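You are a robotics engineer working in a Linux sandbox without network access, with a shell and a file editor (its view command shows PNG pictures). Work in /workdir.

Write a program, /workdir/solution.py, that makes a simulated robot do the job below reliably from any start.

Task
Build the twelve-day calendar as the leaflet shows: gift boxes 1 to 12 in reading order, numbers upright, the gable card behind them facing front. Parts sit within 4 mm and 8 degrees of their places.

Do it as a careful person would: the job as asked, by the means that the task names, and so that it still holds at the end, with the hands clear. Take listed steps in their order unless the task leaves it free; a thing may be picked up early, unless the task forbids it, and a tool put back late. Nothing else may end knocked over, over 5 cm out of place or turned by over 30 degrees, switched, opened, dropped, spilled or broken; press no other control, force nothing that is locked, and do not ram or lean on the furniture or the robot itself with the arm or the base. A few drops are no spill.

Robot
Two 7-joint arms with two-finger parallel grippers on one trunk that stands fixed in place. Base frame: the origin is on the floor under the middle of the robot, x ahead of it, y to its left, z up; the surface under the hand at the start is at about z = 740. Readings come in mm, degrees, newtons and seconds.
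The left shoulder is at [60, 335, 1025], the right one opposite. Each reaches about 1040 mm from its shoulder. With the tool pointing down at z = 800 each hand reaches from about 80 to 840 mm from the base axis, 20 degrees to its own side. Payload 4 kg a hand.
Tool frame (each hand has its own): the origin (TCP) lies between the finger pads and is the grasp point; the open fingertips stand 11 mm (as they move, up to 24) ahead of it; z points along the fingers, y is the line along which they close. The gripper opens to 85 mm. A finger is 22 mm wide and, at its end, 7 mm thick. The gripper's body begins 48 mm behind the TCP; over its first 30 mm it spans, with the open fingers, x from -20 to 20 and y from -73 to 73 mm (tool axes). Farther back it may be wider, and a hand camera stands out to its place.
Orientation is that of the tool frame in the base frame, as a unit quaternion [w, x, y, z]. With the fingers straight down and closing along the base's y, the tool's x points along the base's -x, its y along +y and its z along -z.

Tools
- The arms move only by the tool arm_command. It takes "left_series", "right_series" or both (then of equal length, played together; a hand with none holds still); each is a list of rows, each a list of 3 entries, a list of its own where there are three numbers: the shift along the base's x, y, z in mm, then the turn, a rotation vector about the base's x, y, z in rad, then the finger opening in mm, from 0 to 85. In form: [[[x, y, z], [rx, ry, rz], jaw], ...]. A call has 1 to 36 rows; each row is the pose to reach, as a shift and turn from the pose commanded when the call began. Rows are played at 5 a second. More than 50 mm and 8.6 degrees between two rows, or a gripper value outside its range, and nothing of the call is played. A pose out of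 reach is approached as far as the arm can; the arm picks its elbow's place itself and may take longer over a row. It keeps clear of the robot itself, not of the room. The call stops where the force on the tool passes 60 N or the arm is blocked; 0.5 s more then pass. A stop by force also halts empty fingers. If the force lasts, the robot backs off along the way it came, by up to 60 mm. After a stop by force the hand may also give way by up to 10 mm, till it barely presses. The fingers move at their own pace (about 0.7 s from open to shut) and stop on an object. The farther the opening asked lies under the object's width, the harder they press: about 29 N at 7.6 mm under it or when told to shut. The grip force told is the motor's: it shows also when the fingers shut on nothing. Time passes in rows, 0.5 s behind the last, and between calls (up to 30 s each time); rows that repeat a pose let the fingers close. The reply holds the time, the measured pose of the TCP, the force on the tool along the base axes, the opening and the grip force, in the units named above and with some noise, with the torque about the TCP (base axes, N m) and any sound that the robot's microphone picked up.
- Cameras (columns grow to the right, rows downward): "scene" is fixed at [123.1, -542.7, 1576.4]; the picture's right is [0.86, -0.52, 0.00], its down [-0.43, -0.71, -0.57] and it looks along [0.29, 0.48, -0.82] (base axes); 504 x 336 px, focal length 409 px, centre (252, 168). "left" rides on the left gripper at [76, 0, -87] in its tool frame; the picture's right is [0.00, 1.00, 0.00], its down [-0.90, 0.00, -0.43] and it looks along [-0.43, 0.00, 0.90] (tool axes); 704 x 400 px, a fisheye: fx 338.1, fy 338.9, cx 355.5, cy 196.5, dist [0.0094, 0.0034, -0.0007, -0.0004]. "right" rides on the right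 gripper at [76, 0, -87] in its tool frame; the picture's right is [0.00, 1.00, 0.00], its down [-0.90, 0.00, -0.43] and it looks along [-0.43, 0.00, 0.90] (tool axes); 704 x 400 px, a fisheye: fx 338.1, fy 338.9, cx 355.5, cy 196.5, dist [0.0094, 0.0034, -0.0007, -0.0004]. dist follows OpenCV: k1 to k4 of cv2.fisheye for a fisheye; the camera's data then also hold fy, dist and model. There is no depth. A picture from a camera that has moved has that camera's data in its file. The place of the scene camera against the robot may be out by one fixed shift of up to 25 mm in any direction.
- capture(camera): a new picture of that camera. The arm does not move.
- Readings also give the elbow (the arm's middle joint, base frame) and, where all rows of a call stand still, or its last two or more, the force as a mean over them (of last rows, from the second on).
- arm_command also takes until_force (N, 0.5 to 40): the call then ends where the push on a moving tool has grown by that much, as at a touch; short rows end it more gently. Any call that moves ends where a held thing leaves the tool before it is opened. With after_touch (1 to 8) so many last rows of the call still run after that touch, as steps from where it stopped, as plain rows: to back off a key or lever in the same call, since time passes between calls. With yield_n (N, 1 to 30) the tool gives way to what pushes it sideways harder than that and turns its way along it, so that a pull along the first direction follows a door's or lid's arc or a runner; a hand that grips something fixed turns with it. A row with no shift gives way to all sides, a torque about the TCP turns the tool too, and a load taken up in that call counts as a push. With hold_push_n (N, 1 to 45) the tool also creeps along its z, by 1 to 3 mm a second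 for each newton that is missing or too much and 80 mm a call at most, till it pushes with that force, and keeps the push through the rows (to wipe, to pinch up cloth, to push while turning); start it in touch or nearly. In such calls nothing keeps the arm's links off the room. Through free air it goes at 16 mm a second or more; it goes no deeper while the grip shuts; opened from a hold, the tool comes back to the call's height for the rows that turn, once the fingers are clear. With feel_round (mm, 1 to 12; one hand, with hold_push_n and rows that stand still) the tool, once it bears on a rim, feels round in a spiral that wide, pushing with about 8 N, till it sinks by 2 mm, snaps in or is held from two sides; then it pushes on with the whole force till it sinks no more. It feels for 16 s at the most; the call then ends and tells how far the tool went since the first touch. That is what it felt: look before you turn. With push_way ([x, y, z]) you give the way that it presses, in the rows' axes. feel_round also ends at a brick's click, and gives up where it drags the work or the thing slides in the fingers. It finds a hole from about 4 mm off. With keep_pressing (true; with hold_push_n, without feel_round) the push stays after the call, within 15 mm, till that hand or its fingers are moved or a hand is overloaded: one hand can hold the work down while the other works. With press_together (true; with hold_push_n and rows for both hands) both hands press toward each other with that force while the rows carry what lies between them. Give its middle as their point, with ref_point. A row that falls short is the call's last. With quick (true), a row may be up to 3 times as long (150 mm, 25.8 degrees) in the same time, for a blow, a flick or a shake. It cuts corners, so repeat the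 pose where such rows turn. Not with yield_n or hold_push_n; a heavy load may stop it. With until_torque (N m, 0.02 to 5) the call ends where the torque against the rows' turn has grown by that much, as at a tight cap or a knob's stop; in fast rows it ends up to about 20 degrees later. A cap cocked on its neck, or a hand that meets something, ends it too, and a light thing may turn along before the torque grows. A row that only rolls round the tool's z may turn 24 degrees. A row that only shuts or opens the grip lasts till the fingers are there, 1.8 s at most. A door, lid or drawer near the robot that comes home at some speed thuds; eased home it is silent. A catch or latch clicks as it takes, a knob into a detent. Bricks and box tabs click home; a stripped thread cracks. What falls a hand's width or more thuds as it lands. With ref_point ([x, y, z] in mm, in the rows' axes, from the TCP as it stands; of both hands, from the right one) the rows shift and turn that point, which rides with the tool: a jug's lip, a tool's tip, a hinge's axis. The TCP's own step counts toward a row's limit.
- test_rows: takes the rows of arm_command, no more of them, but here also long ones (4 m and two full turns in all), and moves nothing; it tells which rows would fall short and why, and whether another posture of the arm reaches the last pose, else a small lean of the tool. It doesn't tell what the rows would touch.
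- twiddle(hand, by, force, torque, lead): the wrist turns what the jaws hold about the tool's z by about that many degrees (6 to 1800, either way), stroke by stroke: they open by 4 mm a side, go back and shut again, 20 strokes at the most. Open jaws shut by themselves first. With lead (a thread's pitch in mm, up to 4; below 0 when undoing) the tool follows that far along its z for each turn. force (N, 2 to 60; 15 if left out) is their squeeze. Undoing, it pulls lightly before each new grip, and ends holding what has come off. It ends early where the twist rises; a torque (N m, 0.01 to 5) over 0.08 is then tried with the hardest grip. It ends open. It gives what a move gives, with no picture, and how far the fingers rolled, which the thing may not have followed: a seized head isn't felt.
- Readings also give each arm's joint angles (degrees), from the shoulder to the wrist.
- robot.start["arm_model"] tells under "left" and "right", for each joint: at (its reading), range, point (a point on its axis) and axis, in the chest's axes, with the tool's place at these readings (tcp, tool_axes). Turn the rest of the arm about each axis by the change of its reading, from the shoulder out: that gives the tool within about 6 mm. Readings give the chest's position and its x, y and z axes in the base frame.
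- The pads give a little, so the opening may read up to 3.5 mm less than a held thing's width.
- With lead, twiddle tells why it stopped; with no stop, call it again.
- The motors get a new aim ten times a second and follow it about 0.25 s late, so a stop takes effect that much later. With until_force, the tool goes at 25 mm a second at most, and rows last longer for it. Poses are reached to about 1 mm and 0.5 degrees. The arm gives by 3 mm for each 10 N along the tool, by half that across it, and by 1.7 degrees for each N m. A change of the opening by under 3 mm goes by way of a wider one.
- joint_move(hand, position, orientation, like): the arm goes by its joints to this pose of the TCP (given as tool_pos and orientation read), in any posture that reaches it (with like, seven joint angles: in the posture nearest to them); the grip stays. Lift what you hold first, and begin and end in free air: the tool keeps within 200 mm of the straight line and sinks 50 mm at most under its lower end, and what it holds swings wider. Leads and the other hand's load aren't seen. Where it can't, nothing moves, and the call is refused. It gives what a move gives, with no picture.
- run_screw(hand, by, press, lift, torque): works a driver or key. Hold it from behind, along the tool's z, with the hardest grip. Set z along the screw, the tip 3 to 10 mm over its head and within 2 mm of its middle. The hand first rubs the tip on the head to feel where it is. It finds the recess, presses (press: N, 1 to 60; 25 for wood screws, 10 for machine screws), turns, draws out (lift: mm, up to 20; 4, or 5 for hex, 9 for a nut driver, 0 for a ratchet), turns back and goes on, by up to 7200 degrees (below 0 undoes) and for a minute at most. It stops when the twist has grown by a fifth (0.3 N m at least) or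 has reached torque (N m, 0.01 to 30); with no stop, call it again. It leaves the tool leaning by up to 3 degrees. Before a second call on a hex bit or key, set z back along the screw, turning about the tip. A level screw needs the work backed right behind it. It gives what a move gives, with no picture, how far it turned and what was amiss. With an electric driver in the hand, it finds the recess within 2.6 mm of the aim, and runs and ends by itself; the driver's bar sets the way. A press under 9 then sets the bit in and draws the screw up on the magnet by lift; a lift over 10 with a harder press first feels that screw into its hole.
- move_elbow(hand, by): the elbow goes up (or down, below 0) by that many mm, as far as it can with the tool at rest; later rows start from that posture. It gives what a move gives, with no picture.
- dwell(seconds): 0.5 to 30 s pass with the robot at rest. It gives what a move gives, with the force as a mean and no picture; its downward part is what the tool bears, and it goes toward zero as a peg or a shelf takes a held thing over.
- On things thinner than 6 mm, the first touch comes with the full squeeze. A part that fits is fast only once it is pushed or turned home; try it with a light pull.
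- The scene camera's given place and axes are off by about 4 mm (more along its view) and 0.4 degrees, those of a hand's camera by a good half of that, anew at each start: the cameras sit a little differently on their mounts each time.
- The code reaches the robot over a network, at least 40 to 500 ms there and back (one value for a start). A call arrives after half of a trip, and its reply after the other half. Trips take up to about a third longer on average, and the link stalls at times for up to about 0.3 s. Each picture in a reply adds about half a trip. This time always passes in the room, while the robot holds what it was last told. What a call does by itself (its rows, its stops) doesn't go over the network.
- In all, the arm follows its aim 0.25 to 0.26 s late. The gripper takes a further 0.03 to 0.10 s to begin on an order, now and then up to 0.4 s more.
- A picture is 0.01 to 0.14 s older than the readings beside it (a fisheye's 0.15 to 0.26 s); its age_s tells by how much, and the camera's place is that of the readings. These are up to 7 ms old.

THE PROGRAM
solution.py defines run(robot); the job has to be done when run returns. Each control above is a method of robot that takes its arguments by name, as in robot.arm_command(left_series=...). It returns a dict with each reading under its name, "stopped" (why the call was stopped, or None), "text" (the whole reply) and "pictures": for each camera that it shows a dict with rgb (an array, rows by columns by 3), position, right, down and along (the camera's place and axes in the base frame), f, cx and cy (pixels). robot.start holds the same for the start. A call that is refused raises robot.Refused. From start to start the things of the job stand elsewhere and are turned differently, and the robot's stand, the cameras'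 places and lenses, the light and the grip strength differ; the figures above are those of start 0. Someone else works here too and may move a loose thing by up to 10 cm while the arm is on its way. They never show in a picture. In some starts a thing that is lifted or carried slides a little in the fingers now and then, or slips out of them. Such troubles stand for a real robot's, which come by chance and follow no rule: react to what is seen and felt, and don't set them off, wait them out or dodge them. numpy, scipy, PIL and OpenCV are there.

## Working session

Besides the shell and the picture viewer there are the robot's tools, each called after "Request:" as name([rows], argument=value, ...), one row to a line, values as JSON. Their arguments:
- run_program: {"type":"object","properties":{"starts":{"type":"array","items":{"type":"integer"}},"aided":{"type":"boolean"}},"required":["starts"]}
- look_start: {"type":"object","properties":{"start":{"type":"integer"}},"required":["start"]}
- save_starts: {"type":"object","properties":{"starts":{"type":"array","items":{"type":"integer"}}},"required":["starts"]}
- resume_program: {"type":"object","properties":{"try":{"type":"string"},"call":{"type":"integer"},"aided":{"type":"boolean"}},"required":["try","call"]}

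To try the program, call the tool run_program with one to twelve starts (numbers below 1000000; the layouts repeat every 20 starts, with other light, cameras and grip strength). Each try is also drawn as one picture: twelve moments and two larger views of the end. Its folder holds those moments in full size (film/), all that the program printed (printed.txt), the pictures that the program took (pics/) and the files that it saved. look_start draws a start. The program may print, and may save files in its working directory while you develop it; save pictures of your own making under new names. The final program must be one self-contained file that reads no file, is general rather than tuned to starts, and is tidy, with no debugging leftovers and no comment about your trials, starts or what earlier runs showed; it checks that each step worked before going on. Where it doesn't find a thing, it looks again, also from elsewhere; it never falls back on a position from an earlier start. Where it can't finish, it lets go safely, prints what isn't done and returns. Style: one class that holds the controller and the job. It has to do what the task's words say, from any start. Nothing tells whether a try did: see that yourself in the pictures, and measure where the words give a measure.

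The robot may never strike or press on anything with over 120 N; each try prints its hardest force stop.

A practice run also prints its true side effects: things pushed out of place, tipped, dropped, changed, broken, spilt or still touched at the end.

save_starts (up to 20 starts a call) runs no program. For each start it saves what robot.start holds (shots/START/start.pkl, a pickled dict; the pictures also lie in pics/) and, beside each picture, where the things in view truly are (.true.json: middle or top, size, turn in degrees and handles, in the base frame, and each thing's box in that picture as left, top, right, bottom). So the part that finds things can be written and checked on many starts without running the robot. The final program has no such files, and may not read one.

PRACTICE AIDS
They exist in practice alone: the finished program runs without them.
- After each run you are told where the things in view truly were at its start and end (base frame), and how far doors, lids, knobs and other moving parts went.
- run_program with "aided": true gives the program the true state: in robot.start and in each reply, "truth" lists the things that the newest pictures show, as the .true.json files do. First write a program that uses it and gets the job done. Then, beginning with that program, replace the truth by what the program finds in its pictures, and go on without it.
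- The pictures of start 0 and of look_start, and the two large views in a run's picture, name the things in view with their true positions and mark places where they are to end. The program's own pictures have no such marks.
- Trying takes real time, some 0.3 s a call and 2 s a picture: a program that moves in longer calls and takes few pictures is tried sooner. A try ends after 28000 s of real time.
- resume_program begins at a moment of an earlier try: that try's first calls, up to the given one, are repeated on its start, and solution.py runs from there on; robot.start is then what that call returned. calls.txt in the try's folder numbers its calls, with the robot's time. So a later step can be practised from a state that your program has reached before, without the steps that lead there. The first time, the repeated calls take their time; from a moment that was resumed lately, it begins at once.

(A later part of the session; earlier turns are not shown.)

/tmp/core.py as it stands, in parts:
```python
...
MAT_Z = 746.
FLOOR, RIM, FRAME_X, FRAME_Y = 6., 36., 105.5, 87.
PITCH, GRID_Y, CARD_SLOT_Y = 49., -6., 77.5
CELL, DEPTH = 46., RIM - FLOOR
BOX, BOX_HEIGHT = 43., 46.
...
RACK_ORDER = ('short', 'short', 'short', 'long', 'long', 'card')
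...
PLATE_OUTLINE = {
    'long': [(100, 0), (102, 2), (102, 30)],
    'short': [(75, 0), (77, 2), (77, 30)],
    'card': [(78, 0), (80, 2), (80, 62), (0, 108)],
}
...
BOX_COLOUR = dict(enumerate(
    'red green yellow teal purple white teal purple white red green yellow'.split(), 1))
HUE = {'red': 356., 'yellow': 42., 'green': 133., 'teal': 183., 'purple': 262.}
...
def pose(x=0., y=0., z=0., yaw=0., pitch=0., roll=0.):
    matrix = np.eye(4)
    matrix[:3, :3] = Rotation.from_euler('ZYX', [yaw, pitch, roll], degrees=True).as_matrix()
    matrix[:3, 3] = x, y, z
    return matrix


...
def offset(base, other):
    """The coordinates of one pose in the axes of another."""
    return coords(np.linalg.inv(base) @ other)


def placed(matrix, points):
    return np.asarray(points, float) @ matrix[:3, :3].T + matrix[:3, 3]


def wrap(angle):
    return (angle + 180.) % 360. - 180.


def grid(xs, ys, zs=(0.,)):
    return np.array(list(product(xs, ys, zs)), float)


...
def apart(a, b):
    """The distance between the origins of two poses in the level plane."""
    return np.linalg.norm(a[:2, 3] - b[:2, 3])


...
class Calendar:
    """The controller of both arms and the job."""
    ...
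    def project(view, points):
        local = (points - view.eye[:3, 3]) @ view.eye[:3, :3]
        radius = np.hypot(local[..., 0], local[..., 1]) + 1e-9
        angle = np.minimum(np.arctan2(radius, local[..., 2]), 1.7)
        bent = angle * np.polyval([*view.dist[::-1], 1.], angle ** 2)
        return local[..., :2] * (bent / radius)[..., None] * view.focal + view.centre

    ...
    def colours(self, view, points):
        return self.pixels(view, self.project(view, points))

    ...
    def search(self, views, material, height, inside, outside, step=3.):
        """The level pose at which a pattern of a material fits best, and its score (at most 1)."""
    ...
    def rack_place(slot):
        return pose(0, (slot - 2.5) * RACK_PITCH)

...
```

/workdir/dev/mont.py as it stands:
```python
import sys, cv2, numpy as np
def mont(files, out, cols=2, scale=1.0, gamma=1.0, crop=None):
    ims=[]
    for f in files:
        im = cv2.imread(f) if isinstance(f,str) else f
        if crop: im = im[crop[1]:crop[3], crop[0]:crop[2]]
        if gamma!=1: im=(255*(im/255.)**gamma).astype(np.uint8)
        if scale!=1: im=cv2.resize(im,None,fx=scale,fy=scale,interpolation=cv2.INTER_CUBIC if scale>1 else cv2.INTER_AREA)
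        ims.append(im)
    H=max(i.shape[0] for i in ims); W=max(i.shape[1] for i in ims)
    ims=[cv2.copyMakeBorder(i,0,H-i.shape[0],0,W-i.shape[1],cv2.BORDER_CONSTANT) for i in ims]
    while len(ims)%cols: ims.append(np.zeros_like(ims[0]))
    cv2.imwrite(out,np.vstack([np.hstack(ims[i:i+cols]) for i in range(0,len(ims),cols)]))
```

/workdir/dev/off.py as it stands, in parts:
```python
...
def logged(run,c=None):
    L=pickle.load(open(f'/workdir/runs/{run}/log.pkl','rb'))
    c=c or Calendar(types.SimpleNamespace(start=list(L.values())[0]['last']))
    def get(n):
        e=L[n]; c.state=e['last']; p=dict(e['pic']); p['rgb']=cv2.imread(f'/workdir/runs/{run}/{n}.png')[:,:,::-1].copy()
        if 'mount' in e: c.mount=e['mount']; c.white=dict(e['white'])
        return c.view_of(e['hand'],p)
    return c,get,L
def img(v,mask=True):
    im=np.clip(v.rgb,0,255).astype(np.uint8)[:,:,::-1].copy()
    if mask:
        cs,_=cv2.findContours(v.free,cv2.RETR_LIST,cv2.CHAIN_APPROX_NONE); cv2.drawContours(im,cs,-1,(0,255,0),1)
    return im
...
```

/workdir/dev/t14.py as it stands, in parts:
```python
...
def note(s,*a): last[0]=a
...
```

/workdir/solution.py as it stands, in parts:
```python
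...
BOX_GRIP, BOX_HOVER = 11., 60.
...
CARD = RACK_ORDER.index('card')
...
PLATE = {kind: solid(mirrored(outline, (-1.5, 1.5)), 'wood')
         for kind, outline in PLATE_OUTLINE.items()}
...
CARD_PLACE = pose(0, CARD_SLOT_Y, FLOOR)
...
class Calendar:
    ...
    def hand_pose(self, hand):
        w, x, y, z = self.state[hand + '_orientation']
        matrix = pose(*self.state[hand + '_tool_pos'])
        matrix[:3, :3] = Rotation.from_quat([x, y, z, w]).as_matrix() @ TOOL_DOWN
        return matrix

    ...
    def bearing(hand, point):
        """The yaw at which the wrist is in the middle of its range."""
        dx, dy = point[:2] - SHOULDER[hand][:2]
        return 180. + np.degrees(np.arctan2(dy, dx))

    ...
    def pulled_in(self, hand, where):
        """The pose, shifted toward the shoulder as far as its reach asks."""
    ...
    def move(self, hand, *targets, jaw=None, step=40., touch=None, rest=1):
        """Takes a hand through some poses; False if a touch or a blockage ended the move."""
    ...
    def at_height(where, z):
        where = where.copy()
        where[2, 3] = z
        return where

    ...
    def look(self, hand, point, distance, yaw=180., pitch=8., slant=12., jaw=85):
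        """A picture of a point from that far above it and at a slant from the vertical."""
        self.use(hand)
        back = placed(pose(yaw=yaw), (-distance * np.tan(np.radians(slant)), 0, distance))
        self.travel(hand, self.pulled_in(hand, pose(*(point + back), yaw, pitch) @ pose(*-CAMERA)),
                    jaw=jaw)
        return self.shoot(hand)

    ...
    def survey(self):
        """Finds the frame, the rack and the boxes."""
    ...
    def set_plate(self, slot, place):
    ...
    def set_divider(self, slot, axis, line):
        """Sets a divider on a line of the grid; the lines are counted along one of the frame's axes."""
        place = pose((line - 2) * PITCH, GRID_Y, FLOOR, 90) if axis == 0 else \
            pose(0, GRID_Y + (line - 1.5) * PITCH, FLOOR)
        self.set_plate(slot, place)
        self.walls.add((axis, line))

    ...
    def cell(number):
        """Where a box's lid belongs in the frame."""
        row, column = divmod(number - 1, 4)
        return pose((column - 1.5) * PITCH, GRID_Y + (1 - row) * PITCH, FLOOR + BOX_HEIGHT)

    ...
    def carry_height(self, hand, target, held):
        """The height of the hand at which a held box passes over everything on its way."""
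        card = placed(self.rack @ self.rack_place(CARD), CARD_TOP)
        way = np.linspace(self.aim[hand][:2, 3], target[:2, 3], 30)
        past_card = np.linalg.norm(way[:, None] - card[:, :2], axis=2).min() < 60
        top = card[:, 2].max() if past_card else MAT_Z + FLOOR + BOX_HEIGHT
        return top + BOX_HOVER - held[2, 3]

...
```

View /workdir/view/m.png

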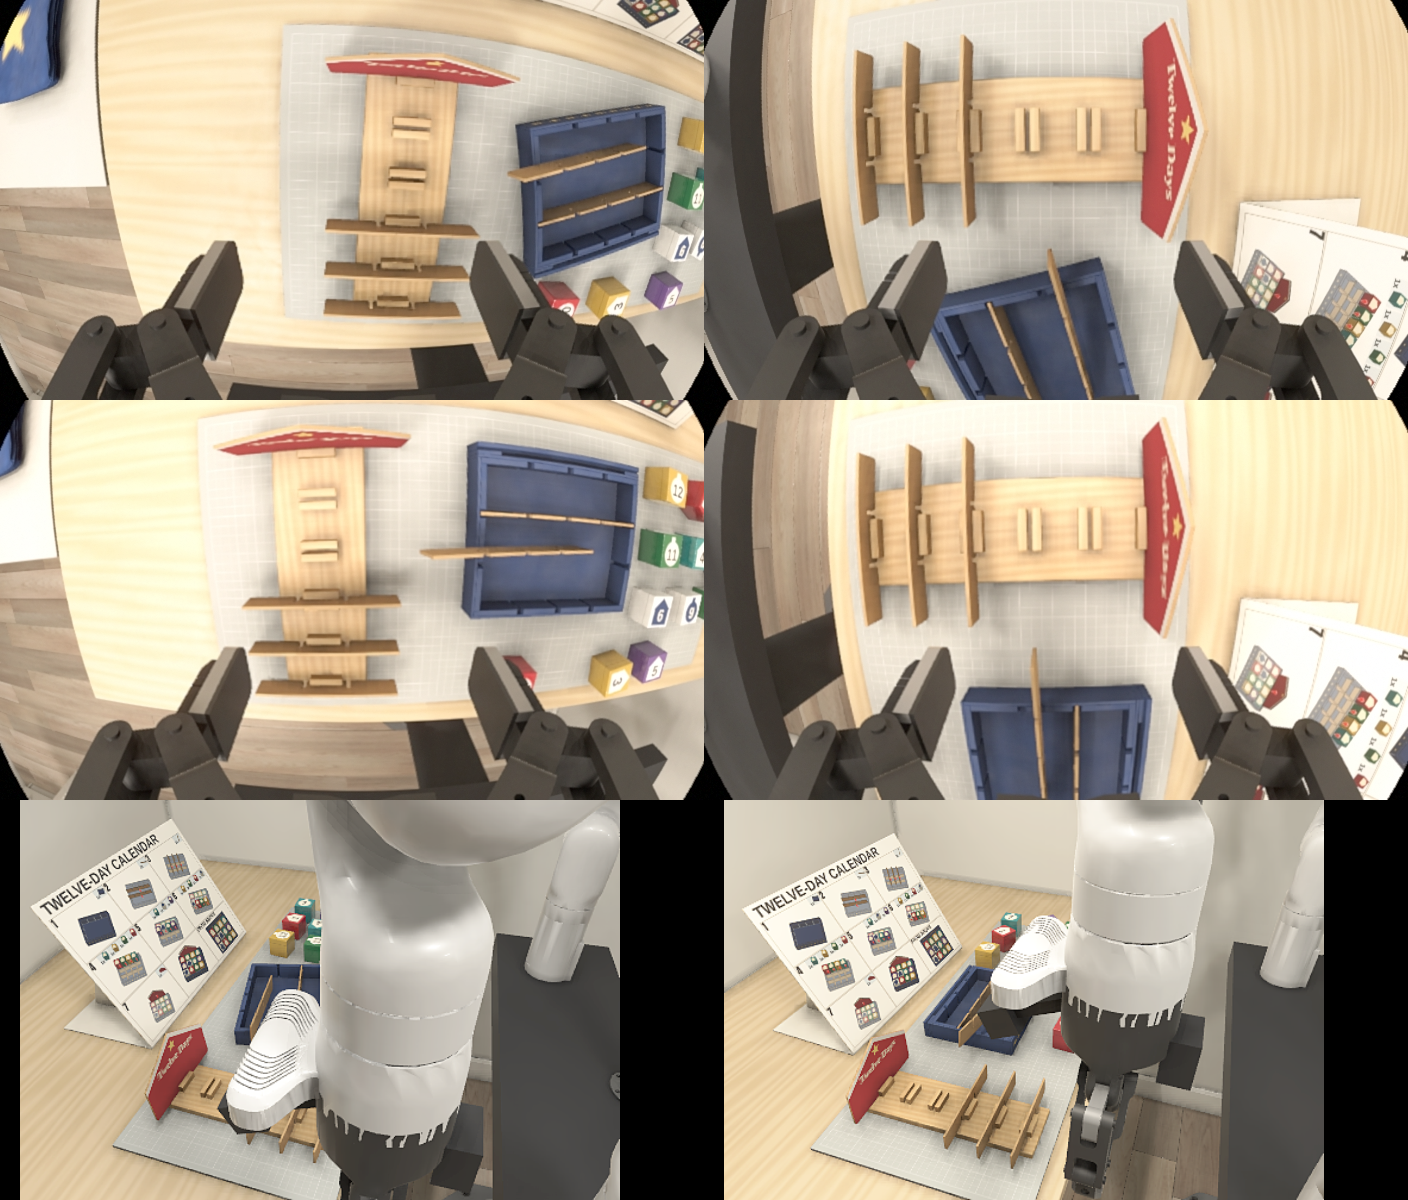

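```bash
cd /workdir/dev && cat > cases.py <<'E'
from off import *
import re,os
def box_cases(pat='015_*'):
    out=[]
    for r in sorted(glob.glob('/workdir/runs/'+pat)):
        for l in open(r+'/out.txt'):
            m=re.search(r'CASE (\d+) \((.*?)\)',l)
            if m: out.append((os.path.basename(r),int(m[1]),['p%03d'%int(x) for x in m[2].split()]))
    return out
def load_case(run,n,ps):
    c,get,L=logged(run); views=[get(p) for p in ps]; e=L[ps[0]]
    for k in ('frame','rack','boxes','walls','seated','racked','work_area'): setattr(c,k,copy.deepcopy(e[k]))
    T=[t for t in L[ps[-1]]['truth'] if t['name']=='gift box']
    T0=[t for t in e['truth'] if t['name']=='gift box']
    return c,views,(T if len(T)>=9 else T0),L
if __name__=='__main__':
    ims=[]
    for run,n,ps in box_cases():
        if n not in (6,9): continue
        c,views,T,L=load_case(run,n,ps); t=T[n-1]; print(run,n,t)
        for v in views[:1]+views[4:]:
            u=c.project(v,np.array(t['centre'])).astype(int); im=cv2.copyMakeBorder(img(v,False),100,100,100,100,0)
            ims.append(im[max(u[1],0)+15:u[1]+185,max(u[0],0)+0:u[0]+200])
    mont(ims,'/workdir/view/m.png',5,1.15,1)
E
python3 cases.py
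```

```text
015_start46 6 {'name': 'gift box', 'centre': [561.0, 67.0, 805.0], 'size': [43.0, 43.0, 46.0], 'yaw': -91.0, 'tilt': 0, 'foot_top_z': [782.0, 828.0]}
015_start46 9 {'name': 'gift box', 'centre': [458.0, -131.0, 767.0], 'size': [43.0, 43.0, 46.0], 'yaw': -94.0, 'tilt': 90, 'foot_top_z': [746.0, 789.0]}
015_start50 6 {'name': 'gift box', 'centre': [557.0, -80.0, 800.0], 'size': [43.0, 43.0, 46.0], 'yaw': 33.0, 'tilt': 58, 'foot_top_z': [762.0, 838.0]}
015_start50 9 {'name': 'gift box', 'centre': [531.0, -116.0, 767.0], 'size': [43.0, 43.0, 46.0], 'yaw': -4.0, 'tilt': 90, 'foot_top_z': [746.0, 789.0]}
015_start56 6 {'name': 'gift box', 'centre': [568.0, -107.0, 812.0], 'size': [43.0, 43.0, 46.0], 'yaw': -13.0, 'tilt': 0, 'foot_top_z': [789.0, 835.0]}
015_start56 9 {'name': 'gift box', 'centre': [629.0, -128.0, 815.0], 'size': [43.0, 43.0, 46.0], 'yaw': 26.0, 'tilt': 0, 'foot_top_z': [792.0, 838.0]}
015_start57 6 {'name': 'gift box', 'centre': [550.0, 116.0, 805.0], 'size': [43.0, 43.0, 46.0], 'yaw': 167.0, 'tilt': 75, 'foot_top_z': [775.0, 835.0]}
015_start57 9 {'name': 'gift box', 'centre': [587.0, 176.0, 821.0], 'size': [43.0, 43.0, 46.0], 'yaw': 149.0, 'tilt': 0, 'foot_top_z': [798.0, 844.0]}
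```

View /workdir/view/m.png

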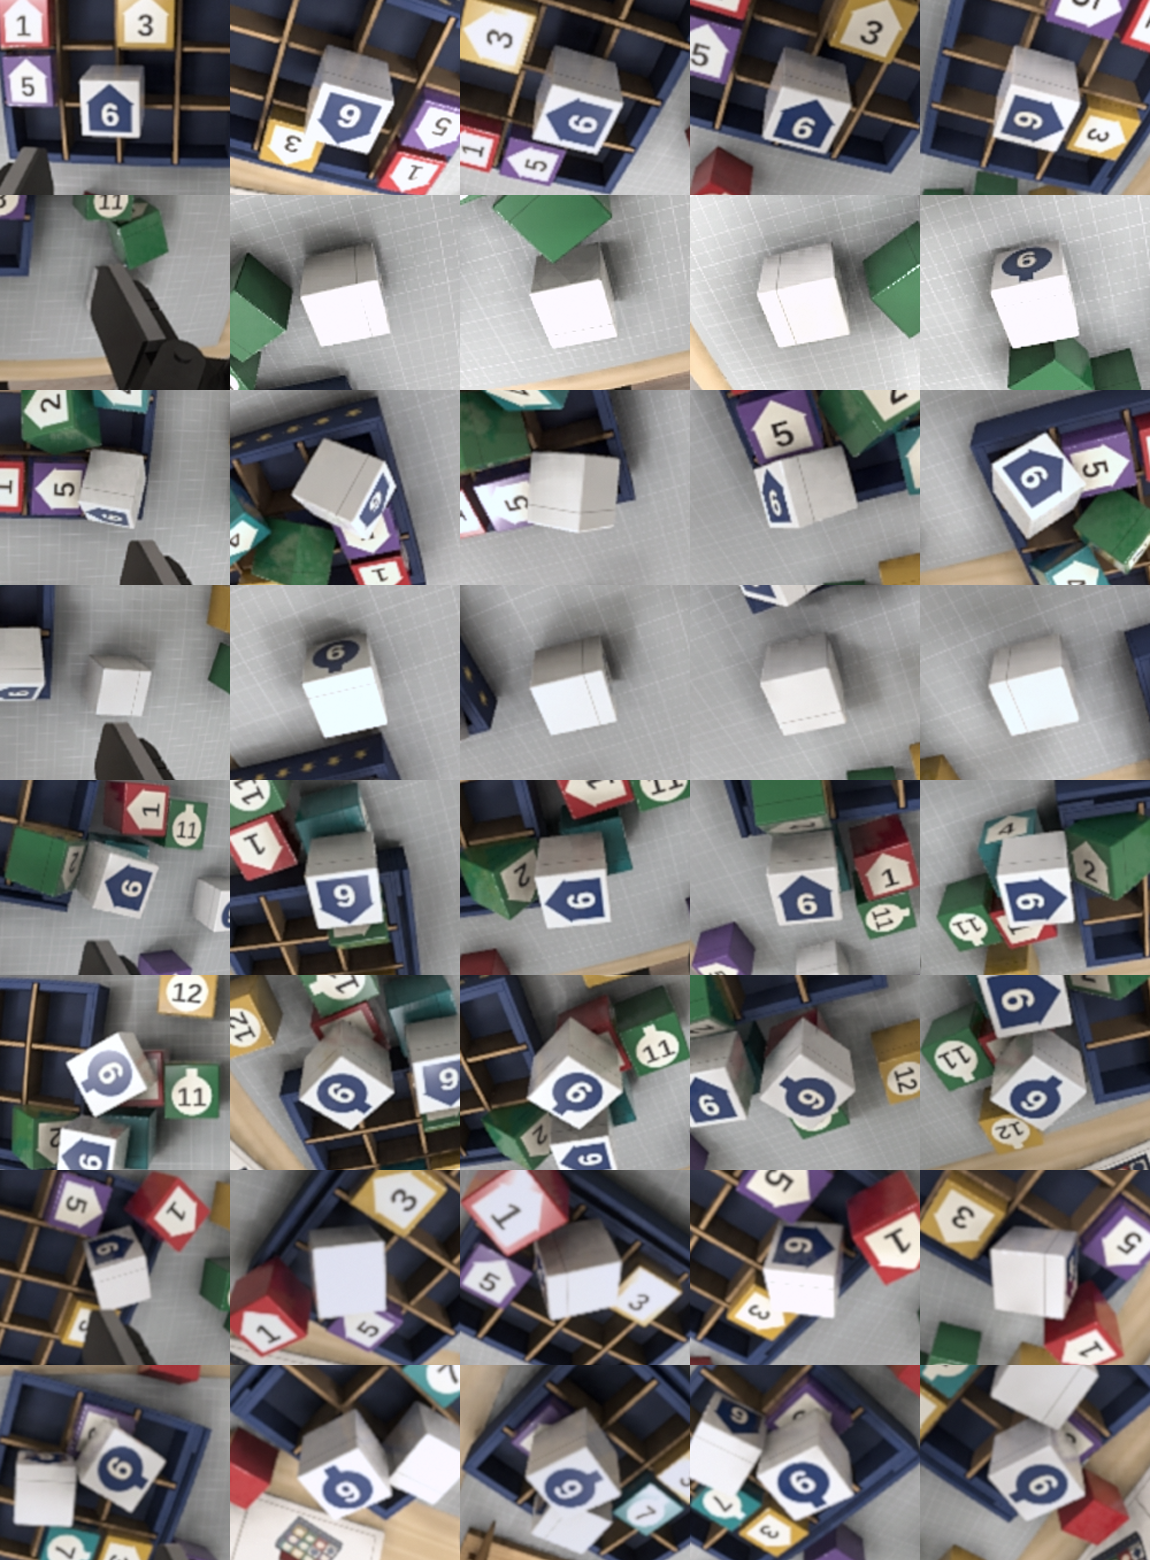

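```bash
cd /workdir/dev && cat > t21.py <<'E'
# colour statistics of box faces, mat, wood, frame
from cases import *
S={}
for run,n,ps in box_cases():
    c,views,T,L=load_case(run,n,ps)
    for v in views:
        for k,w in c.boxes.items():
            if k==n: continue
            e=offset(w,v.eye)[:3]
            if np.linalg.norm(e)>420: continue
            pts={'top':grid((-19,19),(14,-19.5))}
            for ax in (0,1):
                if abs(e[ax])>60:
                    p=grid((21.5*np.sign(e[ax]),),(-12,0,12),(-8,)); pts['side%d'%ax]=p if ax==0 else p[:,[1,0,2]]
            for name,p in pts.items():
                col,seen=c.colours(v,placed(w,p))
                if seen.all(): S.setdefault((BOX_COLOUR[k],name[:3]),[]).append(np.r_[np.median(col,0),np.median(v.rgb[v.free>0].min(1))])
        for name,p in (('frame',placed(c.frame,grid((-80,-30,30,80),(-83,),(RIM,)))),('divider',placed(c.frame,grid((-73,-24,24,73),(GRID_Y-24.5,),(RIM,)))),('rack',placed(c.rack,grid((-25,25),(-100,0)))),('mat',placed(c.rack,grid((-70,70),(-100,0),(-12,))))):
            col,seen=c.colours(v,p)
            if seen.all(): S.setdefault((name,''),[]).append(np.r_[np.median(col,0),np.median(v.rgb[v.free>0].min(1))])
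for k in sorted(S):
    a=np.array(S[k]); r,g,b=np.log(a[:,:3]+4).T; A,B=2*r-g-b,np.sqrt(3)*(g-b)
    h=np.degrees(np.arctan2(B,A)); h=wrap(h-HUE.get(k[0],0))+HUE.get(k[0],0)
    print(k,len(a),'hue',np.percentile(h,[5,25,50,75,95]).round(),'sat',np.percentile(np.hypot(A,B),[5,25,50,75,95]),'min',np.percentile(a[:,:3].min(1),[5,25,50,75,95]).round())
E
python3 t21.py
```

```text
('divider', '') 175 hue [-81.  32.  34.  35.  63.] sat [0.26 0.54 0.71 0.76 1.05] min [ 52.  92. 108. 122. 143.]
('frame', '') 166 hue [-142. -137. -137. -136. -133.] sat [0.59 0.84 0.9  0.95 1.  ] min [53. 61. 68. 75. 90.]
('green', 'sid') 342 hue [ 22. 125. 133. 138. 153.] sat [0.2  0.32 0.46 0.78 1.37] min [ 38.  52.  62.  80. 122.]
('green', 'top') 203 hue [111. 134. 136. 138. 165.] sat [0.34 0.57 0.67 0.81 1.  ] min [ 53.  67.  79.  89. 121.]
('mat', '') 98 hue [-144. -128. -111.  -82.   38.] sat [0.   0.01 0.01 0.02 0.06] min [177. 192. 208. 230. 247.]
('purple', 'sid') 348 hue [263. 270. 272. 275. 325.] sat [0.16 0.35 0.58 0.76 0.93] min [ 35.  55.  68.  89. 133.]
('purple', 'top') 192 hue [270. 273. 275. 280. 288.] sat [0.39 0.53 0.64 0.73 0.8 ] min [ 75.  85.  95. 106. 130.]
('rack', '') 119 hue [36. 37. 40. 46. 55.] sat [0.44 0.57 0.65 0.75 0.83] min [128. 145. 163. 178. 199.]
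('red', 'sid') 323 hue [309. 356. 358. 361. 378.] sat [0.5  0.88 1.29 1.53 2.03] min [ 21.  37.  53.  74. 117.]
('red', 'top') 218 hue [352. 356. 357. 358. 362.] sat [0.6  1.23 1.54 1.77 1.97] min [ 55.  67.  78. 102. 152.]
('teal', 'sid') 254 hue [154. 178. 181. 182. 210.] sat [0.25 0.54 0.89 1.26 1.58] min [ 26.  42.  57.  76. 113.]
('teal', 'top') 159 hue [178. 181. 182. 182. 186.] sat [0.66 0.92 1.05 1.19 1.37] min [ 60.  69.  77.  88. 119.]
('white', 'sid') 386 hue [ -4.  17.  30.  56. 124.] sat [0.02 0.04 0.05 0.08 0.13] min [ 82. 124. 154. 192. 221.]
('white', 'top') 232 hue [-155. -117.   -6.   17.   34.] sat [0.01 0.02 0.04 0.06 0.12] min [185. 214. 227. 244. 250.]
('yellow', 'sid') 464 hue [37. 41. 43. 45. 49.] sat [0.44 0.87 1.21 1.45 1.69] min [ 31.  52.  63.  83. 121.]
('yellow', 'top') 306 hue [42. 45. 46. 46. 47.] sat [0.79 1.14 1.3  1.42 1.54] min [ 69.  82.  94. 107. 145.]
```

```bash
cd /workdir/dev && cat > hunt.py <<'E'
from cases import *
MAP_CORNER, MAP_SIZE, MAP_STEP = np.array([150., -700.]), (700, 400), 2.
HUE.update(green=135., purple=270., teal=182., yellow=44., red=357.)

def relief(self, without=None):
    """Heights of the known things on a raster of the table."""
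    frame, rack = self.frame, self.rack
    blocks = [(frame, (FRAME_X, FRAME_Y), RIM), (frame @ pose(y=GRID_Y), (2 * PITCH - 1.5, 1.5 * PITCH - 1.5), FLOOR),
              (rack, (40, 140), 0)]
    for axis, line in self.walls:
        if 0 < line < 4 - axis:
            blocks.append((frame @ self.divider_place(axis, line), ((77, 102)[axis], 2), DEPTH))
    for slot, kind in enumerate(RACK_ORDER):
        blocks.append((rack @ self.rack_place(slot), (15, 8), 14))
        for half, top in PLATE_OUTLINE[kind][2:] if slot in self.racked and ('slot', slot) != without else ():
            blocks.append((rack @ self.rack_place(slot), (half or 80, 3), top))
    blocks += [(where, (BOX / 2, BOX / 2), 0) for n, where in self.boxes.items() if n != without]
    heights = np.full(MAP_SIZE, MAT_Z, np.float32)
    for where, (x, y), z in blocks:
        corners = placed(where, [(-x, -y, z), (x, -y, z), (x, y, z), (-x, y, z)])
        cells = ((corners[:, :2] - MAP_CORNER) / MAP_STEP * 16).round().astype(np.int32)
        cv2.fillPoly(heights, [cells], float(corners[0, 2]), shift=4)
    return heights
def clearance(heights, points):
    cells = ((points[..., :2] - MAP_CORNER) / MAP_STEP).round().astype(int)
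    return points[..., 2] - heights[cells[..., 1].clip(0, MAP_SIZE[0] - 1), cells[..., 0].clip(0, MAP_SIZE[1] - 1)]
def divider_place(axis, line):
    return pose((line - 2) * PITCH, GRID_Y, FLOOR, 90) if axis == 0 else pose(0, GRID_Y + (line - 1.5) * PITCH, FLOOR)
Calendar.relief = relief; Calendar.divider_place = staticmethod(divider_place)

def paint(self, view, colour):
    """Log colours and how much each pixel looks like a part's colour."""
    rgb = cv2.GaussianBlur(view.rgb, (0, 0), .8)
    logs = np.log(rgb + 4.)
    red, green, blue = np.moveaxis(logs, -1, 0)
    a, b = 2 * red - green - blue, np.sqrt(3) * (green - blue)
    tint, hue = np.hypot(a, b), np.degrees(np.arctan2(b, a))
    if colour == 'white':
        level = np.median(green[(tint < .15) & (view.free > 0)])
        like = np.clip(2 - tint / .15, 0, 1) * np.clip(.7 + 2 * (green - level), .2, 1)
    else:
        low = {'yellow': .7, 'wood': .3}.get(colour, .15)
        like = np.clip((tint - low) / .25, 0, 1) * np.exp(-(wrap(hue - HUE.get(colour, 35)) / 25) ** 2)
    return np.dstack([logs, like, view.free]).astype(np.float32)

def lookup(self, view, layers, points):
    spots = (self.project(view, points) + .5).astype(int)
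    return layers[spots[..., 1].clip(0, layers.shape[0] - 1), spots[..., 0].clip(0, layers.shape[1] - 1)]

def probes(half, gap):
    """Pairs of points on both sides of the edges of a block's three positive faces."""
    pairs, faces, areas = [], [], []
    for face, across in product(range(3), repeat=2):
        if face != across:
            along = 3 - face - across
            count = int(half[along] / 12) + 2 if half[along] > 5 else 0
            for side, k in product((-1, 1), range(count)):
                pair = np.zeros((2, 3))
                pair[:, face] = half[face]
                pair[:, along] = half[along] * ((2 * k + 1) / count - 1)
                pair[:, across] = side * max(half[across] - min(gap, 3), 0), side * (half[across] + gap)
                pairs.append(pair); faces.append(face); areas.append(min(half[across] / 6, 1))
    return np.array(pairs), np.array(faces), np.array(areas)

def rate(self, views, layers, tops, half, gap, turns, centres, white):
    pairs, faces, areas = probes(half, gap)
    total, weight = 0, 0
    for view, layer in zip(views, layers):
        eye = np.einsum('nji,nj->ni', turns, view.eye[:3, 3] - centres)
        facing = np.maximum(np.abs(eye) - half, 0) / np.linalg.norm(eye, axis=1, keepdims=True)
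        points = (pairs.reshape(-1, 3) @ (turns * np.sign(eye)[:, None]).transpose(0, 2, 1) + centres[:, None]).reshape(len(turns), -1, 2, 3)
        inner, outer = np.moveaxis(lookup(self, view, layer, points), 2, 0)
        step = inner[..., :3] - outer[..., :3]
        contrast = np.clip(step.max(-1) / .15, 0, 1) if white else np.clip(np.abs(step).max(-1) / .3, 0, 1) * (1 - .5 * outer[..., 3])
        w = facing[:, faces] * areas * inner[..., 4] * outer[..., 4] * np.clip(1 + clearance(tops, points[:, :, 0]) / 15, .1, 1)
        total = total + (w * inner[..., 3] * contrast).sum(1); weight = weight + w.sum(1)
    return total / (weight + .25 * np.mean(areas) * len(areas))

def hunt(self, views, heights, half, colour, near, radius, seed=0, N=30000):
    rng = np.random.default_rng(seed); half = np.array(half, float)
    layers = [paint(self, view, colour) for view in views]
    tops = cv2.dilate(heights, np.ones((9, 9), np.uint8))
    solid = cv2.dilate(heights, np.ones((3, 3), np.uint8))
    span = np.arange(-radius, radius + 1, 5.)
    cloud = grid(near[0] + span, near[1] + span, MAT_Z + np.arange(half.min() - 4, 85, 5.))
    cloud = cloud[clearance(solid, cloud) > -3]
    odds = 1
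    for view, layer in zip(views, layers):
        blurred = cv2.GaussianBlur(layer, (0, 0), half.min() / 2)
        like, seen = lookup(self, view, blurred, cloud)[:, 3:].T
        odds = odds * (.03 + np.where(seen > .7, like, .3))
    odds = odds ** (4 / len(views))
    centres = rng.choice(cloud, N, p=odds / odds.sum())
    turns = Rotation.random(N, random_state=rng).as_matrix()
    turns[::2] = Rotation.from_euler('z', rng.uniform(0, 7, (N // 2, 1))).as_matrix()
    for keep, spread in ((300, 7), (150, 5), (80, 4), (40, 3), (20, 2), (8, 1.5), (4, 1), (1, 0)):
        gap = 2.5 + spread / 2
        scores = rate(self, views, layers, tops, half, gap, turns, centres, colour == 'white')
        scores *= np.clip(1 + clearance(solid, centres) / 8, 0, 1)
        if len(scores) < N:
            best = scores.reshape(-1, brood).argmax(1) + np.arange(0, len(scores), brood)
            turns, centres, scores = turns[best], centres[best], scores[best]
        best = np.argsort(-scores)[:keep]
        if spread:
            brood = min(9000 // keep, 300)
            turns, centres = np.repeat(turns[best], brood, 0), np.repeat(centres[best], brood, 0)
            size = spread * rng.uniform(.3, 1, (len(turns), 1)); size[::brood] = 0
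            centres = centres + size * rng.normal(size=centres.shape)
            turns = Rotation.from_rotvec(size / 30 * rng.normal(size=centres.shape)).as_matrix() @ turns
    where = np.eye(4); where[:3, :3], where[:3, 3] = turns[best[0]], centres[best[0]]
    return where, scores[best[0]]

def junk(c, T, n):
    for k, t in enumerate(T[:9], 1):
        if k != n and (k not in c.boxes or apart(c.boxes[k], pose(*t['centre'])) > 20):
            c.boxes[100 + k] = pose(*t['centre'][:2], t['foot_top_z'][1] - 8 * (10 < t['tilt'] < 80), t['yaw']); c.boxes.pop(k, None)
    c.boxes = dict(sorted(c.boxes.items(), key=lambda kv: kv[1][2, 3]))
def draw_block(c, v, im, where, half, col=(0, 255, 255)):
    P = placed(where, grid(*[(-h, h) for h in half])); uv = c.project(v, P)
    for i in range(8):
        for b in (1, 2, 4):
            if not i & b: cv2.line(im, tuple((uv[i] * 16).astype(int)), tuple((uv[i | b] * 16).astype(int)), col, 1, cv2.LINE_AA, 4)
def crop(c, v, im, p, r=80):
    u = c.project(v, np.array(p)).astype(int).clip(0, [703, 399]); im = cv2.copyMakeBorder(im, r, r, r, r, 0)
    return im[u[1]:u[1] + 2 * r, u[0]:u[0] + 2 * r]
def one(case):
    run, n, ps = case
    c, views, T, L = load_case(run, n, ps); t = T[n - 1]; junk(c, T, n); true = np.array(t['centre'])
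    H = c.relief(n); t0 = time.time()
    near = c.boxes[n][:3, 3]
    w1, s1 = hunt(c, views[:4], H, (22, 22, 22), BOX_COLOUR[n], near, 250); t1 = time.time()
    w2, s2 = hunt(c, views[4:], H, (22, 22, 22), BOX_COLOUR[n], true + [8, -8, 0], 30, N=10000)
    tl = np.degrees(np.arccos(np.abs(w2[2, :3]).clip(0, 1)))
    print(run[4:], n, BOX_COLOUR[n], 'tilt', t['tilt'], 'coarse', w1[:3, 3] - true, '%.2f' % s1, 'fine', w2[:3, 3] - true, '%.2f' % s2, tl.round(), '%.1fs %.1fs' % (t1 - t0, time.time() - t1), 'BAD' * int(np.linalg.norm(w1[:3, 3] - true) > 20), flush=True)
    ims = []
    for v in views[4::2]:
        im = img(v, False); draw_block(c, v, im, w2, (22, 22, 22)); ims.append(crop(c, v, im, true, 70))
    return np.hstack(ims)
if __name__ == '__main__':
    from multiprocessing import Pool
    mont(Pool(2).map(one, box_cases(), 1), '/workdir/view/m.png', 5, 1, .8)
E
time OMP_NUM_THREADS=1 OPENBLAS_NUM_THREADS=1 python3 hunt.py
```

```text
start40 4 teal tilt 0 coarse [-0.65 -0.11  1.91] 0.60 fine [-0.35  0.51  1.87] 0.55 [ 0. 90. 90.] 4.2s 2.7s 
start40 1 red tilt 36 coarse [-1.41 -0.09  1.26] 0.58 fine [-1.54  0.2   1.24] 0.62 [37. 89. 53.] 4.5s 2.7s 
start40 7 teal tilt 90 coarse [-1.78 -2.15  1.15] 0.49 fine [-0.69  0.21  1.14] 0.68 [89. 89.  1.] 3.9s 2.8s 
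start41 1 red tilt 50 coarse [-1.26  0.55  1.73] 0.66 fine [-0.63  0.91  1.14] 0.62 [40. 87. 50.] 4.0s 2.7s 
start41 3 yellow tilt 0 coarse [-0.65  0.86  2.48] 0.53 fine [-0.82  0.35  1.1 ] 0.61 [89. 89.  2.] 4.2s 2.6s 
start41 4 teal tilt 90 coarse [-1.22  0.22  0.76] 0.55 fine [0.07 0.12 1.91] 0.56 [88. 90.  2.] 4.1s 2.7s 
start42 2 green tilt 0 coarse [ -34.86 -167.34  -12.78] 0.41 fine [-0.31 -0.34  1.14] 0.55 [88. 88.  3.] 3.4s 2.4s BAD
start42 5 purple tilt 0 coarse [0.01 0.32 3.64] 0.55 fine [-0.06 -0.17  1.74] 0.58 [89. 89.  1.] 3.4s 2.6s 
start42 8 purple tilt 42 coarse [-0.83  0.31 -0.21] 0.64 fine [-0.16 -0.59  0.99] 0.58 [90. 47. 43.] 3.5s 2.3s 
start45 1 red tilt 41 coarse [-1.43  0.04  2.17] 0.69 fine [ 0.01 -0.17  1.25] 0.61 [49. 87. 41.] 3.7s 2.3s 
start45 2 green tilt 0 coarse [-0.58  0.75  3.68] 0.49 fine [ 0.28 -0.69  0.83] 0.52 [90. 88.  2.] 3.5s 2.4s 
start45 3 yellow tilt 0 coarse [-1.09  0.93  2.54] 0.57 fine [ 0.01 -0.81  1.48] 0.58 [89. 89.  1.] 3.4s 2.3s 
start45 4 teal tilt 90 coarse [-0.4  -0.13  1.86] 0.59 fine [1.   0.55 1.15] 0.58 [86. 89.  4.] 3.4s 2.3s 
start46 2 green tilt 44 coarse [-0.3   1.29  0.38] 0.58 fine [0.89 0.33 0.18] 0.57 [73. 51. 44.] 3.4s 2.5s 
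start46 4 teal tilt 90 coarse [-1.62 -1.21 -0.1 ] 0.55 fine [-0.11  0.72  0.25] 0.60 [90. 88.  2.] 3.5s 2.3s 
start46 6 white tilt 0 coarse [2.21 2.42 3.43] 0.46 fine [-0.57  0.94 -0.07] 0.54 [89. 90.  1.] 3.6s 2.6s 
start46 9 white tilt 90 coarse [-2.89 -0.59  0.88] 0.53 fine [-0.89  0.8  -0.29] 0.57 [89. 90.  1.] 4.0s 2.3s 
start49 2 green tilt 0 coarse [0.04 1.11 1.78] 0.54 fine [-0.13 -0.44  0.67] 0.55 [89. 90.  1.] 3.6s 2.6s 
start49 3 yellow tilt 45 coarse [-1.25  1.28 -0.15] 0.60 fine [ 0.81  0.69 -0.1 ] 0.59 [44. 50. 76.] 3.6s 2.8s 
start49 7 teal tilt 90 coarse [-1.6  -2.8   0.72] 0.63 fine [-0.72 -0.79  1.39] 0.61 [89. 88.  2.] 3.3s 2.5s 
start49 8 purple tilt 39 coarse [ 0.86 -1.55  4.99] 0.64 fine [-0.91 -1.46  0.59] 0.57 [38. 89. 52.] 3.6s 2.5s 
start50 2 green tilt 0 coarse [2.79 0.09 0.95] 0.43 fine [0.25 0.15 0.47] 0.62 [90. 89.  1.] 3.7s 2.6s 
start50 4 teal tilt 34 coarse [-0.04  0.68  2.02] 0.56 fine [ 0.32 -0.06  1.3 ] 0.63 [67. 38. 62.] 3.7s 2.4s 
start50 6 white tilt 58 coarse [-0.92  2.53  3.42] 0.48 fine [-0.87  1.33  2.24] 0.57 [57. 57. 51.] 3.5s 2.7s 
start50 9 white tilt 90 coarse [0.52 0.37 3.49] 0.55 fine [-0.79  1.01  0.15] 0.54 [88. 90.  2.] 3.5s 2.5s 
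start53 1 red tilt 48 coarse [-0.4  -0.21  1.57] 0.58 fine [-0.31 -0.07  1.66] 0.57 [49. 89. 41.] 3.3s 2.4s 
start56 1 red tilt 0 coarse [0.15 0.48 1.12] 0.65 fine [ 0.94  0.42 -0.03] 0.72 [88. 90.  2.] 3.6s 2.3s 
start56 2 green tilt 48 coarse [ 0.74  0.29 -0.8 ] 0.56 fine [ 0.39 -1.05 -0.9 ] 0.59 [43. 47. 90.] 3.4s 2.4s 
start56 4 teal tilt 90 coarse [0.83 2.33 2.17] 0.47 fine [ 1.46  2.18 -0.54] 0.60 [87. 88.  3.] 3.5s 2.6s 
start56 6 white tilt 0 coarse [-2.52  1.89  0.61] 0.56 fine [-0.34  1.03  1.5 ] 0.63 [89. 89.  2.] 3.5s 2.5s 
start56 8 purple tilt 57 coarse [ 1.69  1.56 -0.5 ] 0.51 fine [1.44 1.57 0.03] 0.66 [50. 60. 55.] 3.4s 2.3s 
start56 9 white tilt 0 coarse [0.77 0.13 2.35] 0.58 fine [-0.22 -0.35  0.35] 0.52 [90. 87.  3.] 3.3s 2.4s 
start57 1 red tilt 0 coarse [-1.77  0.3   1.09] 0.58 fine [ 0.24 -0.25  0.42] 0.64 [89. 89.  2.] 3.6s 2.5s 
start57 2 green tilt 90 coarse [ 1.43 -1.41  1.67] 0.53 fine [ 0.29 -0.23  1.03] 0.59 [90. 90.  0.] 3.5s 2.9s 
start57 4 teal tilt 90 coarse [0.29 0.39 2.75] 0.60 fine [0.33 0.57 0.8 ] 0.68 [90.  1. 90.] 3.4s 2.4s 
start57 6 white tilt 75 coarse [-0.31 -1.42 -3.62] 0.51 fine [ 1.77 -1.13 -0.95] 0.55 [78. 78. 17.] 3.6s 2.6s 
start57 8 purple tilt 90 coarse [1.71 3.2  2.41] 0.43 fine [0.63 0.58 1.05] 0.53 [90. 89.  1.] 3.5s 2.4s 
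start57 9 white tilt 0 coarse [-18.43  41.94   7.25] 0.42 fine [1.45 0.43 0.21] 0.50 [86. 88.  4.] 3.7s 2.6s BAD
real	2m0.686s
user	3m24.207s
sys	0m20.378s
```

View /workdir/view/m.png

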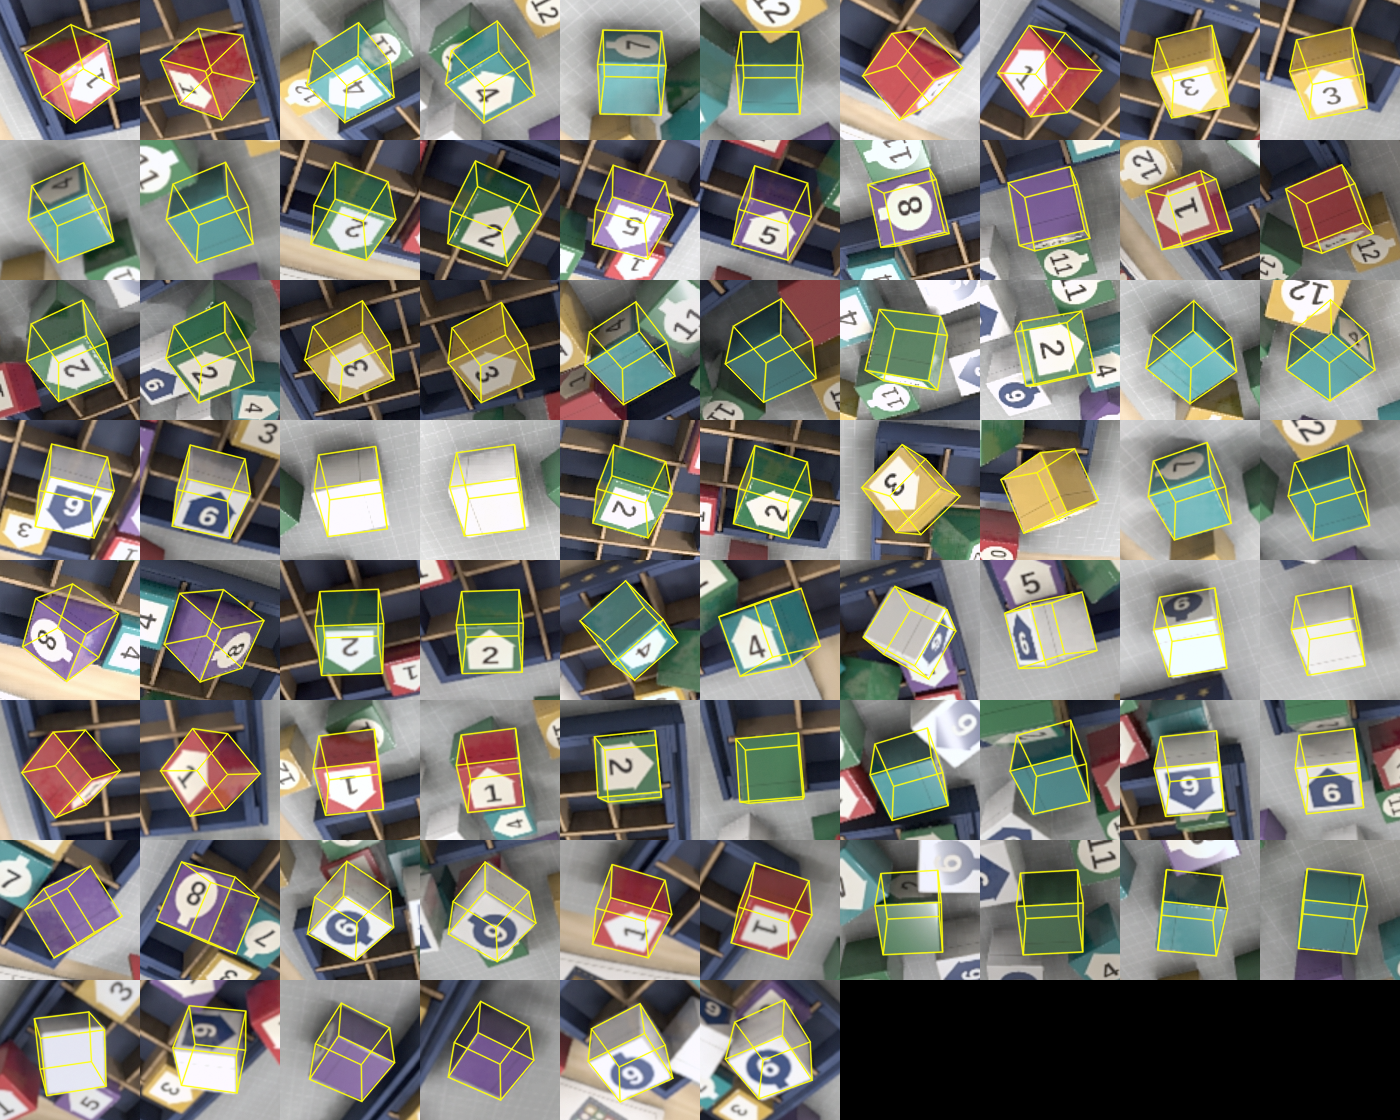

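```bash
cd /workdir && cat > dev/drop.py <<'E'

# ---------------------------------------------------------------- DEV: forced drops
_dropped = set(); _rng = None
def _force_drop(self, what, hand, target, z, opening):
    global _rng
    if _rng is None: _rng = np.random.default_rng(int(abs(self.frame[:2, 3]).sum() * 1000) % 2 ** 31)
    self.move(hand, self.pulled_in(hand, self.at_height(self.aim[hand], z)), rest=0)
    robot = self.robot; outer = self
    class R:
        def arm_command(s, **k):
            rows = k[hand + '_series']; n = len(rows)
            at = int(_rng.integers(0, max(n - 1, 1)))
            rows = (rows + [rows[-1]] * 4)[:at + 5]
            rows = [[r[0], r[1], opening if at <= i else r[2]] for i, r in enumerate(rows)]
            outer.note('FORCED DROP', what, 'row', at, 'of', n)
            rep = robot.arm_command(**{hand + '_series': rows}); rep['stopped'] = 'forced'
            return rep
    self.robot = R()
    self.move(hand, self.pulled_in(hand, self.at_height(target, z)))
    self.robot = robot; self.load = None
    self.move(hand, self.pulled_in(hand, pose(z=15) @ self.aim[hand]))
    _dropped.add(what); _G.fresh = what
_aim_box = Calendar.aim_box
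def _aim_box_dropping(self, number, hand, held, *a, **k):
    if number not in _dropped and number in _DROP and (not a or a[0] is None):
        target = self.frame @ self.cell(number) @ pose(z=BOX_HOVER) @ np.linalg.inv(held)
        return _force_drop(self, number, hand, target, self.carry_height(hand, target, held), 55.)
    return _aim_box(self, number, hand, held, *a, **k)
Calendar.aim_box = _aim_box_dropping
_set_plate = Calendar.set_plate
def _set_plate_noting(self, slot, place):
    _G.slot = slot
    return _set_plate(self, slot, place)
Calendar.set_plate = _set_plate_noting
_aim_plate = Calendar.aim_plate
def _aim_plate_dropping(self, hand, kind, held, place):
    what = 's%d' % _G.slot
    if what not in _dropped and what in _DROP:
        target = self.frame @ place @ pose(z=DEPTH + 20) @ np.linalg.inv(held)
        height = MAT_Z + (70 if kind == 'card' else 130) - placed(held, PLATE[kind].corners)[:, 2].min()
        return _force_drop(self, what, hand, target, height, 12.)
    return _aim_plate(self, hand, kind, held, place)
Calendar.aim_plate = _aim_plate_dropping
E
cat > dev/collect2.py <<'E'
_DROP = ['s0', 's1', 's2', 's5']
class _Skip(Exception): pass
_pick_plate = Calendar.pick_plate
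def _collect(self, slot, place):
    if getattr(_G, 'fresh', None) != 's%d' % slot: return _pick_plate(self, slot, place)
    _G.fresh = None
    near = self.hand_pose('left')[:3, 3]; names = []
    sweep = self.sweep(near)
    for _ in range(3): next(sweep); names.append(_G.calls)
    T = [t for t in _G.truth if 'divider' in t['name'] or 'card' in t['name']]
    t = T[{3: 0, 4: 1, 0: 2, 1: 3, 2: 4, 5: 5}[slot]] if len(T) == 6 else None
    self.note('LANDED', slot, t and (t['name'], t['centre'], 'tilt', t['tilt'], 'yaw', t['yaw'], t['foot_top_z']), len(T))
    if t:
        p = np.array(t['centre']) + _rng.uniform(-6, 6, 3); hand = 'left'
        for turn in (-135, -45, 45, 135):
            self.look(hand, p, 215, self.bearing(hand, p) + turn, -4, 30); names.append(_G.calls)
        self.note('PLATECASE', slot, names)
    self.racked.remove(slot)
    raise _Skip
Calendar.pick_plate = _collect
def _build(self):
    self.survey()
    if int(abs(self.frame[:2, 3]).sum() * 10) % 2: _DROP.extend(['s3', 's4'])
    for a in ((3, 1, 2), (4, 1, 1), (2, 0, 1), (1, 0, 2), (0, 0, 3), None):
        try: self.set_divider(*a) if a else self.set_plate(CARD, CARD_PLACE)
        except _Skip: pass
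        except RuntimeError as e: self.note('Error', e); break
Calendar.build = _build
E
cat src/*.py dev/harness.py dev/drop.py dev/collect2.py > solution.py; python3 -m py_compile solution.py
```

```text
(no output)
```

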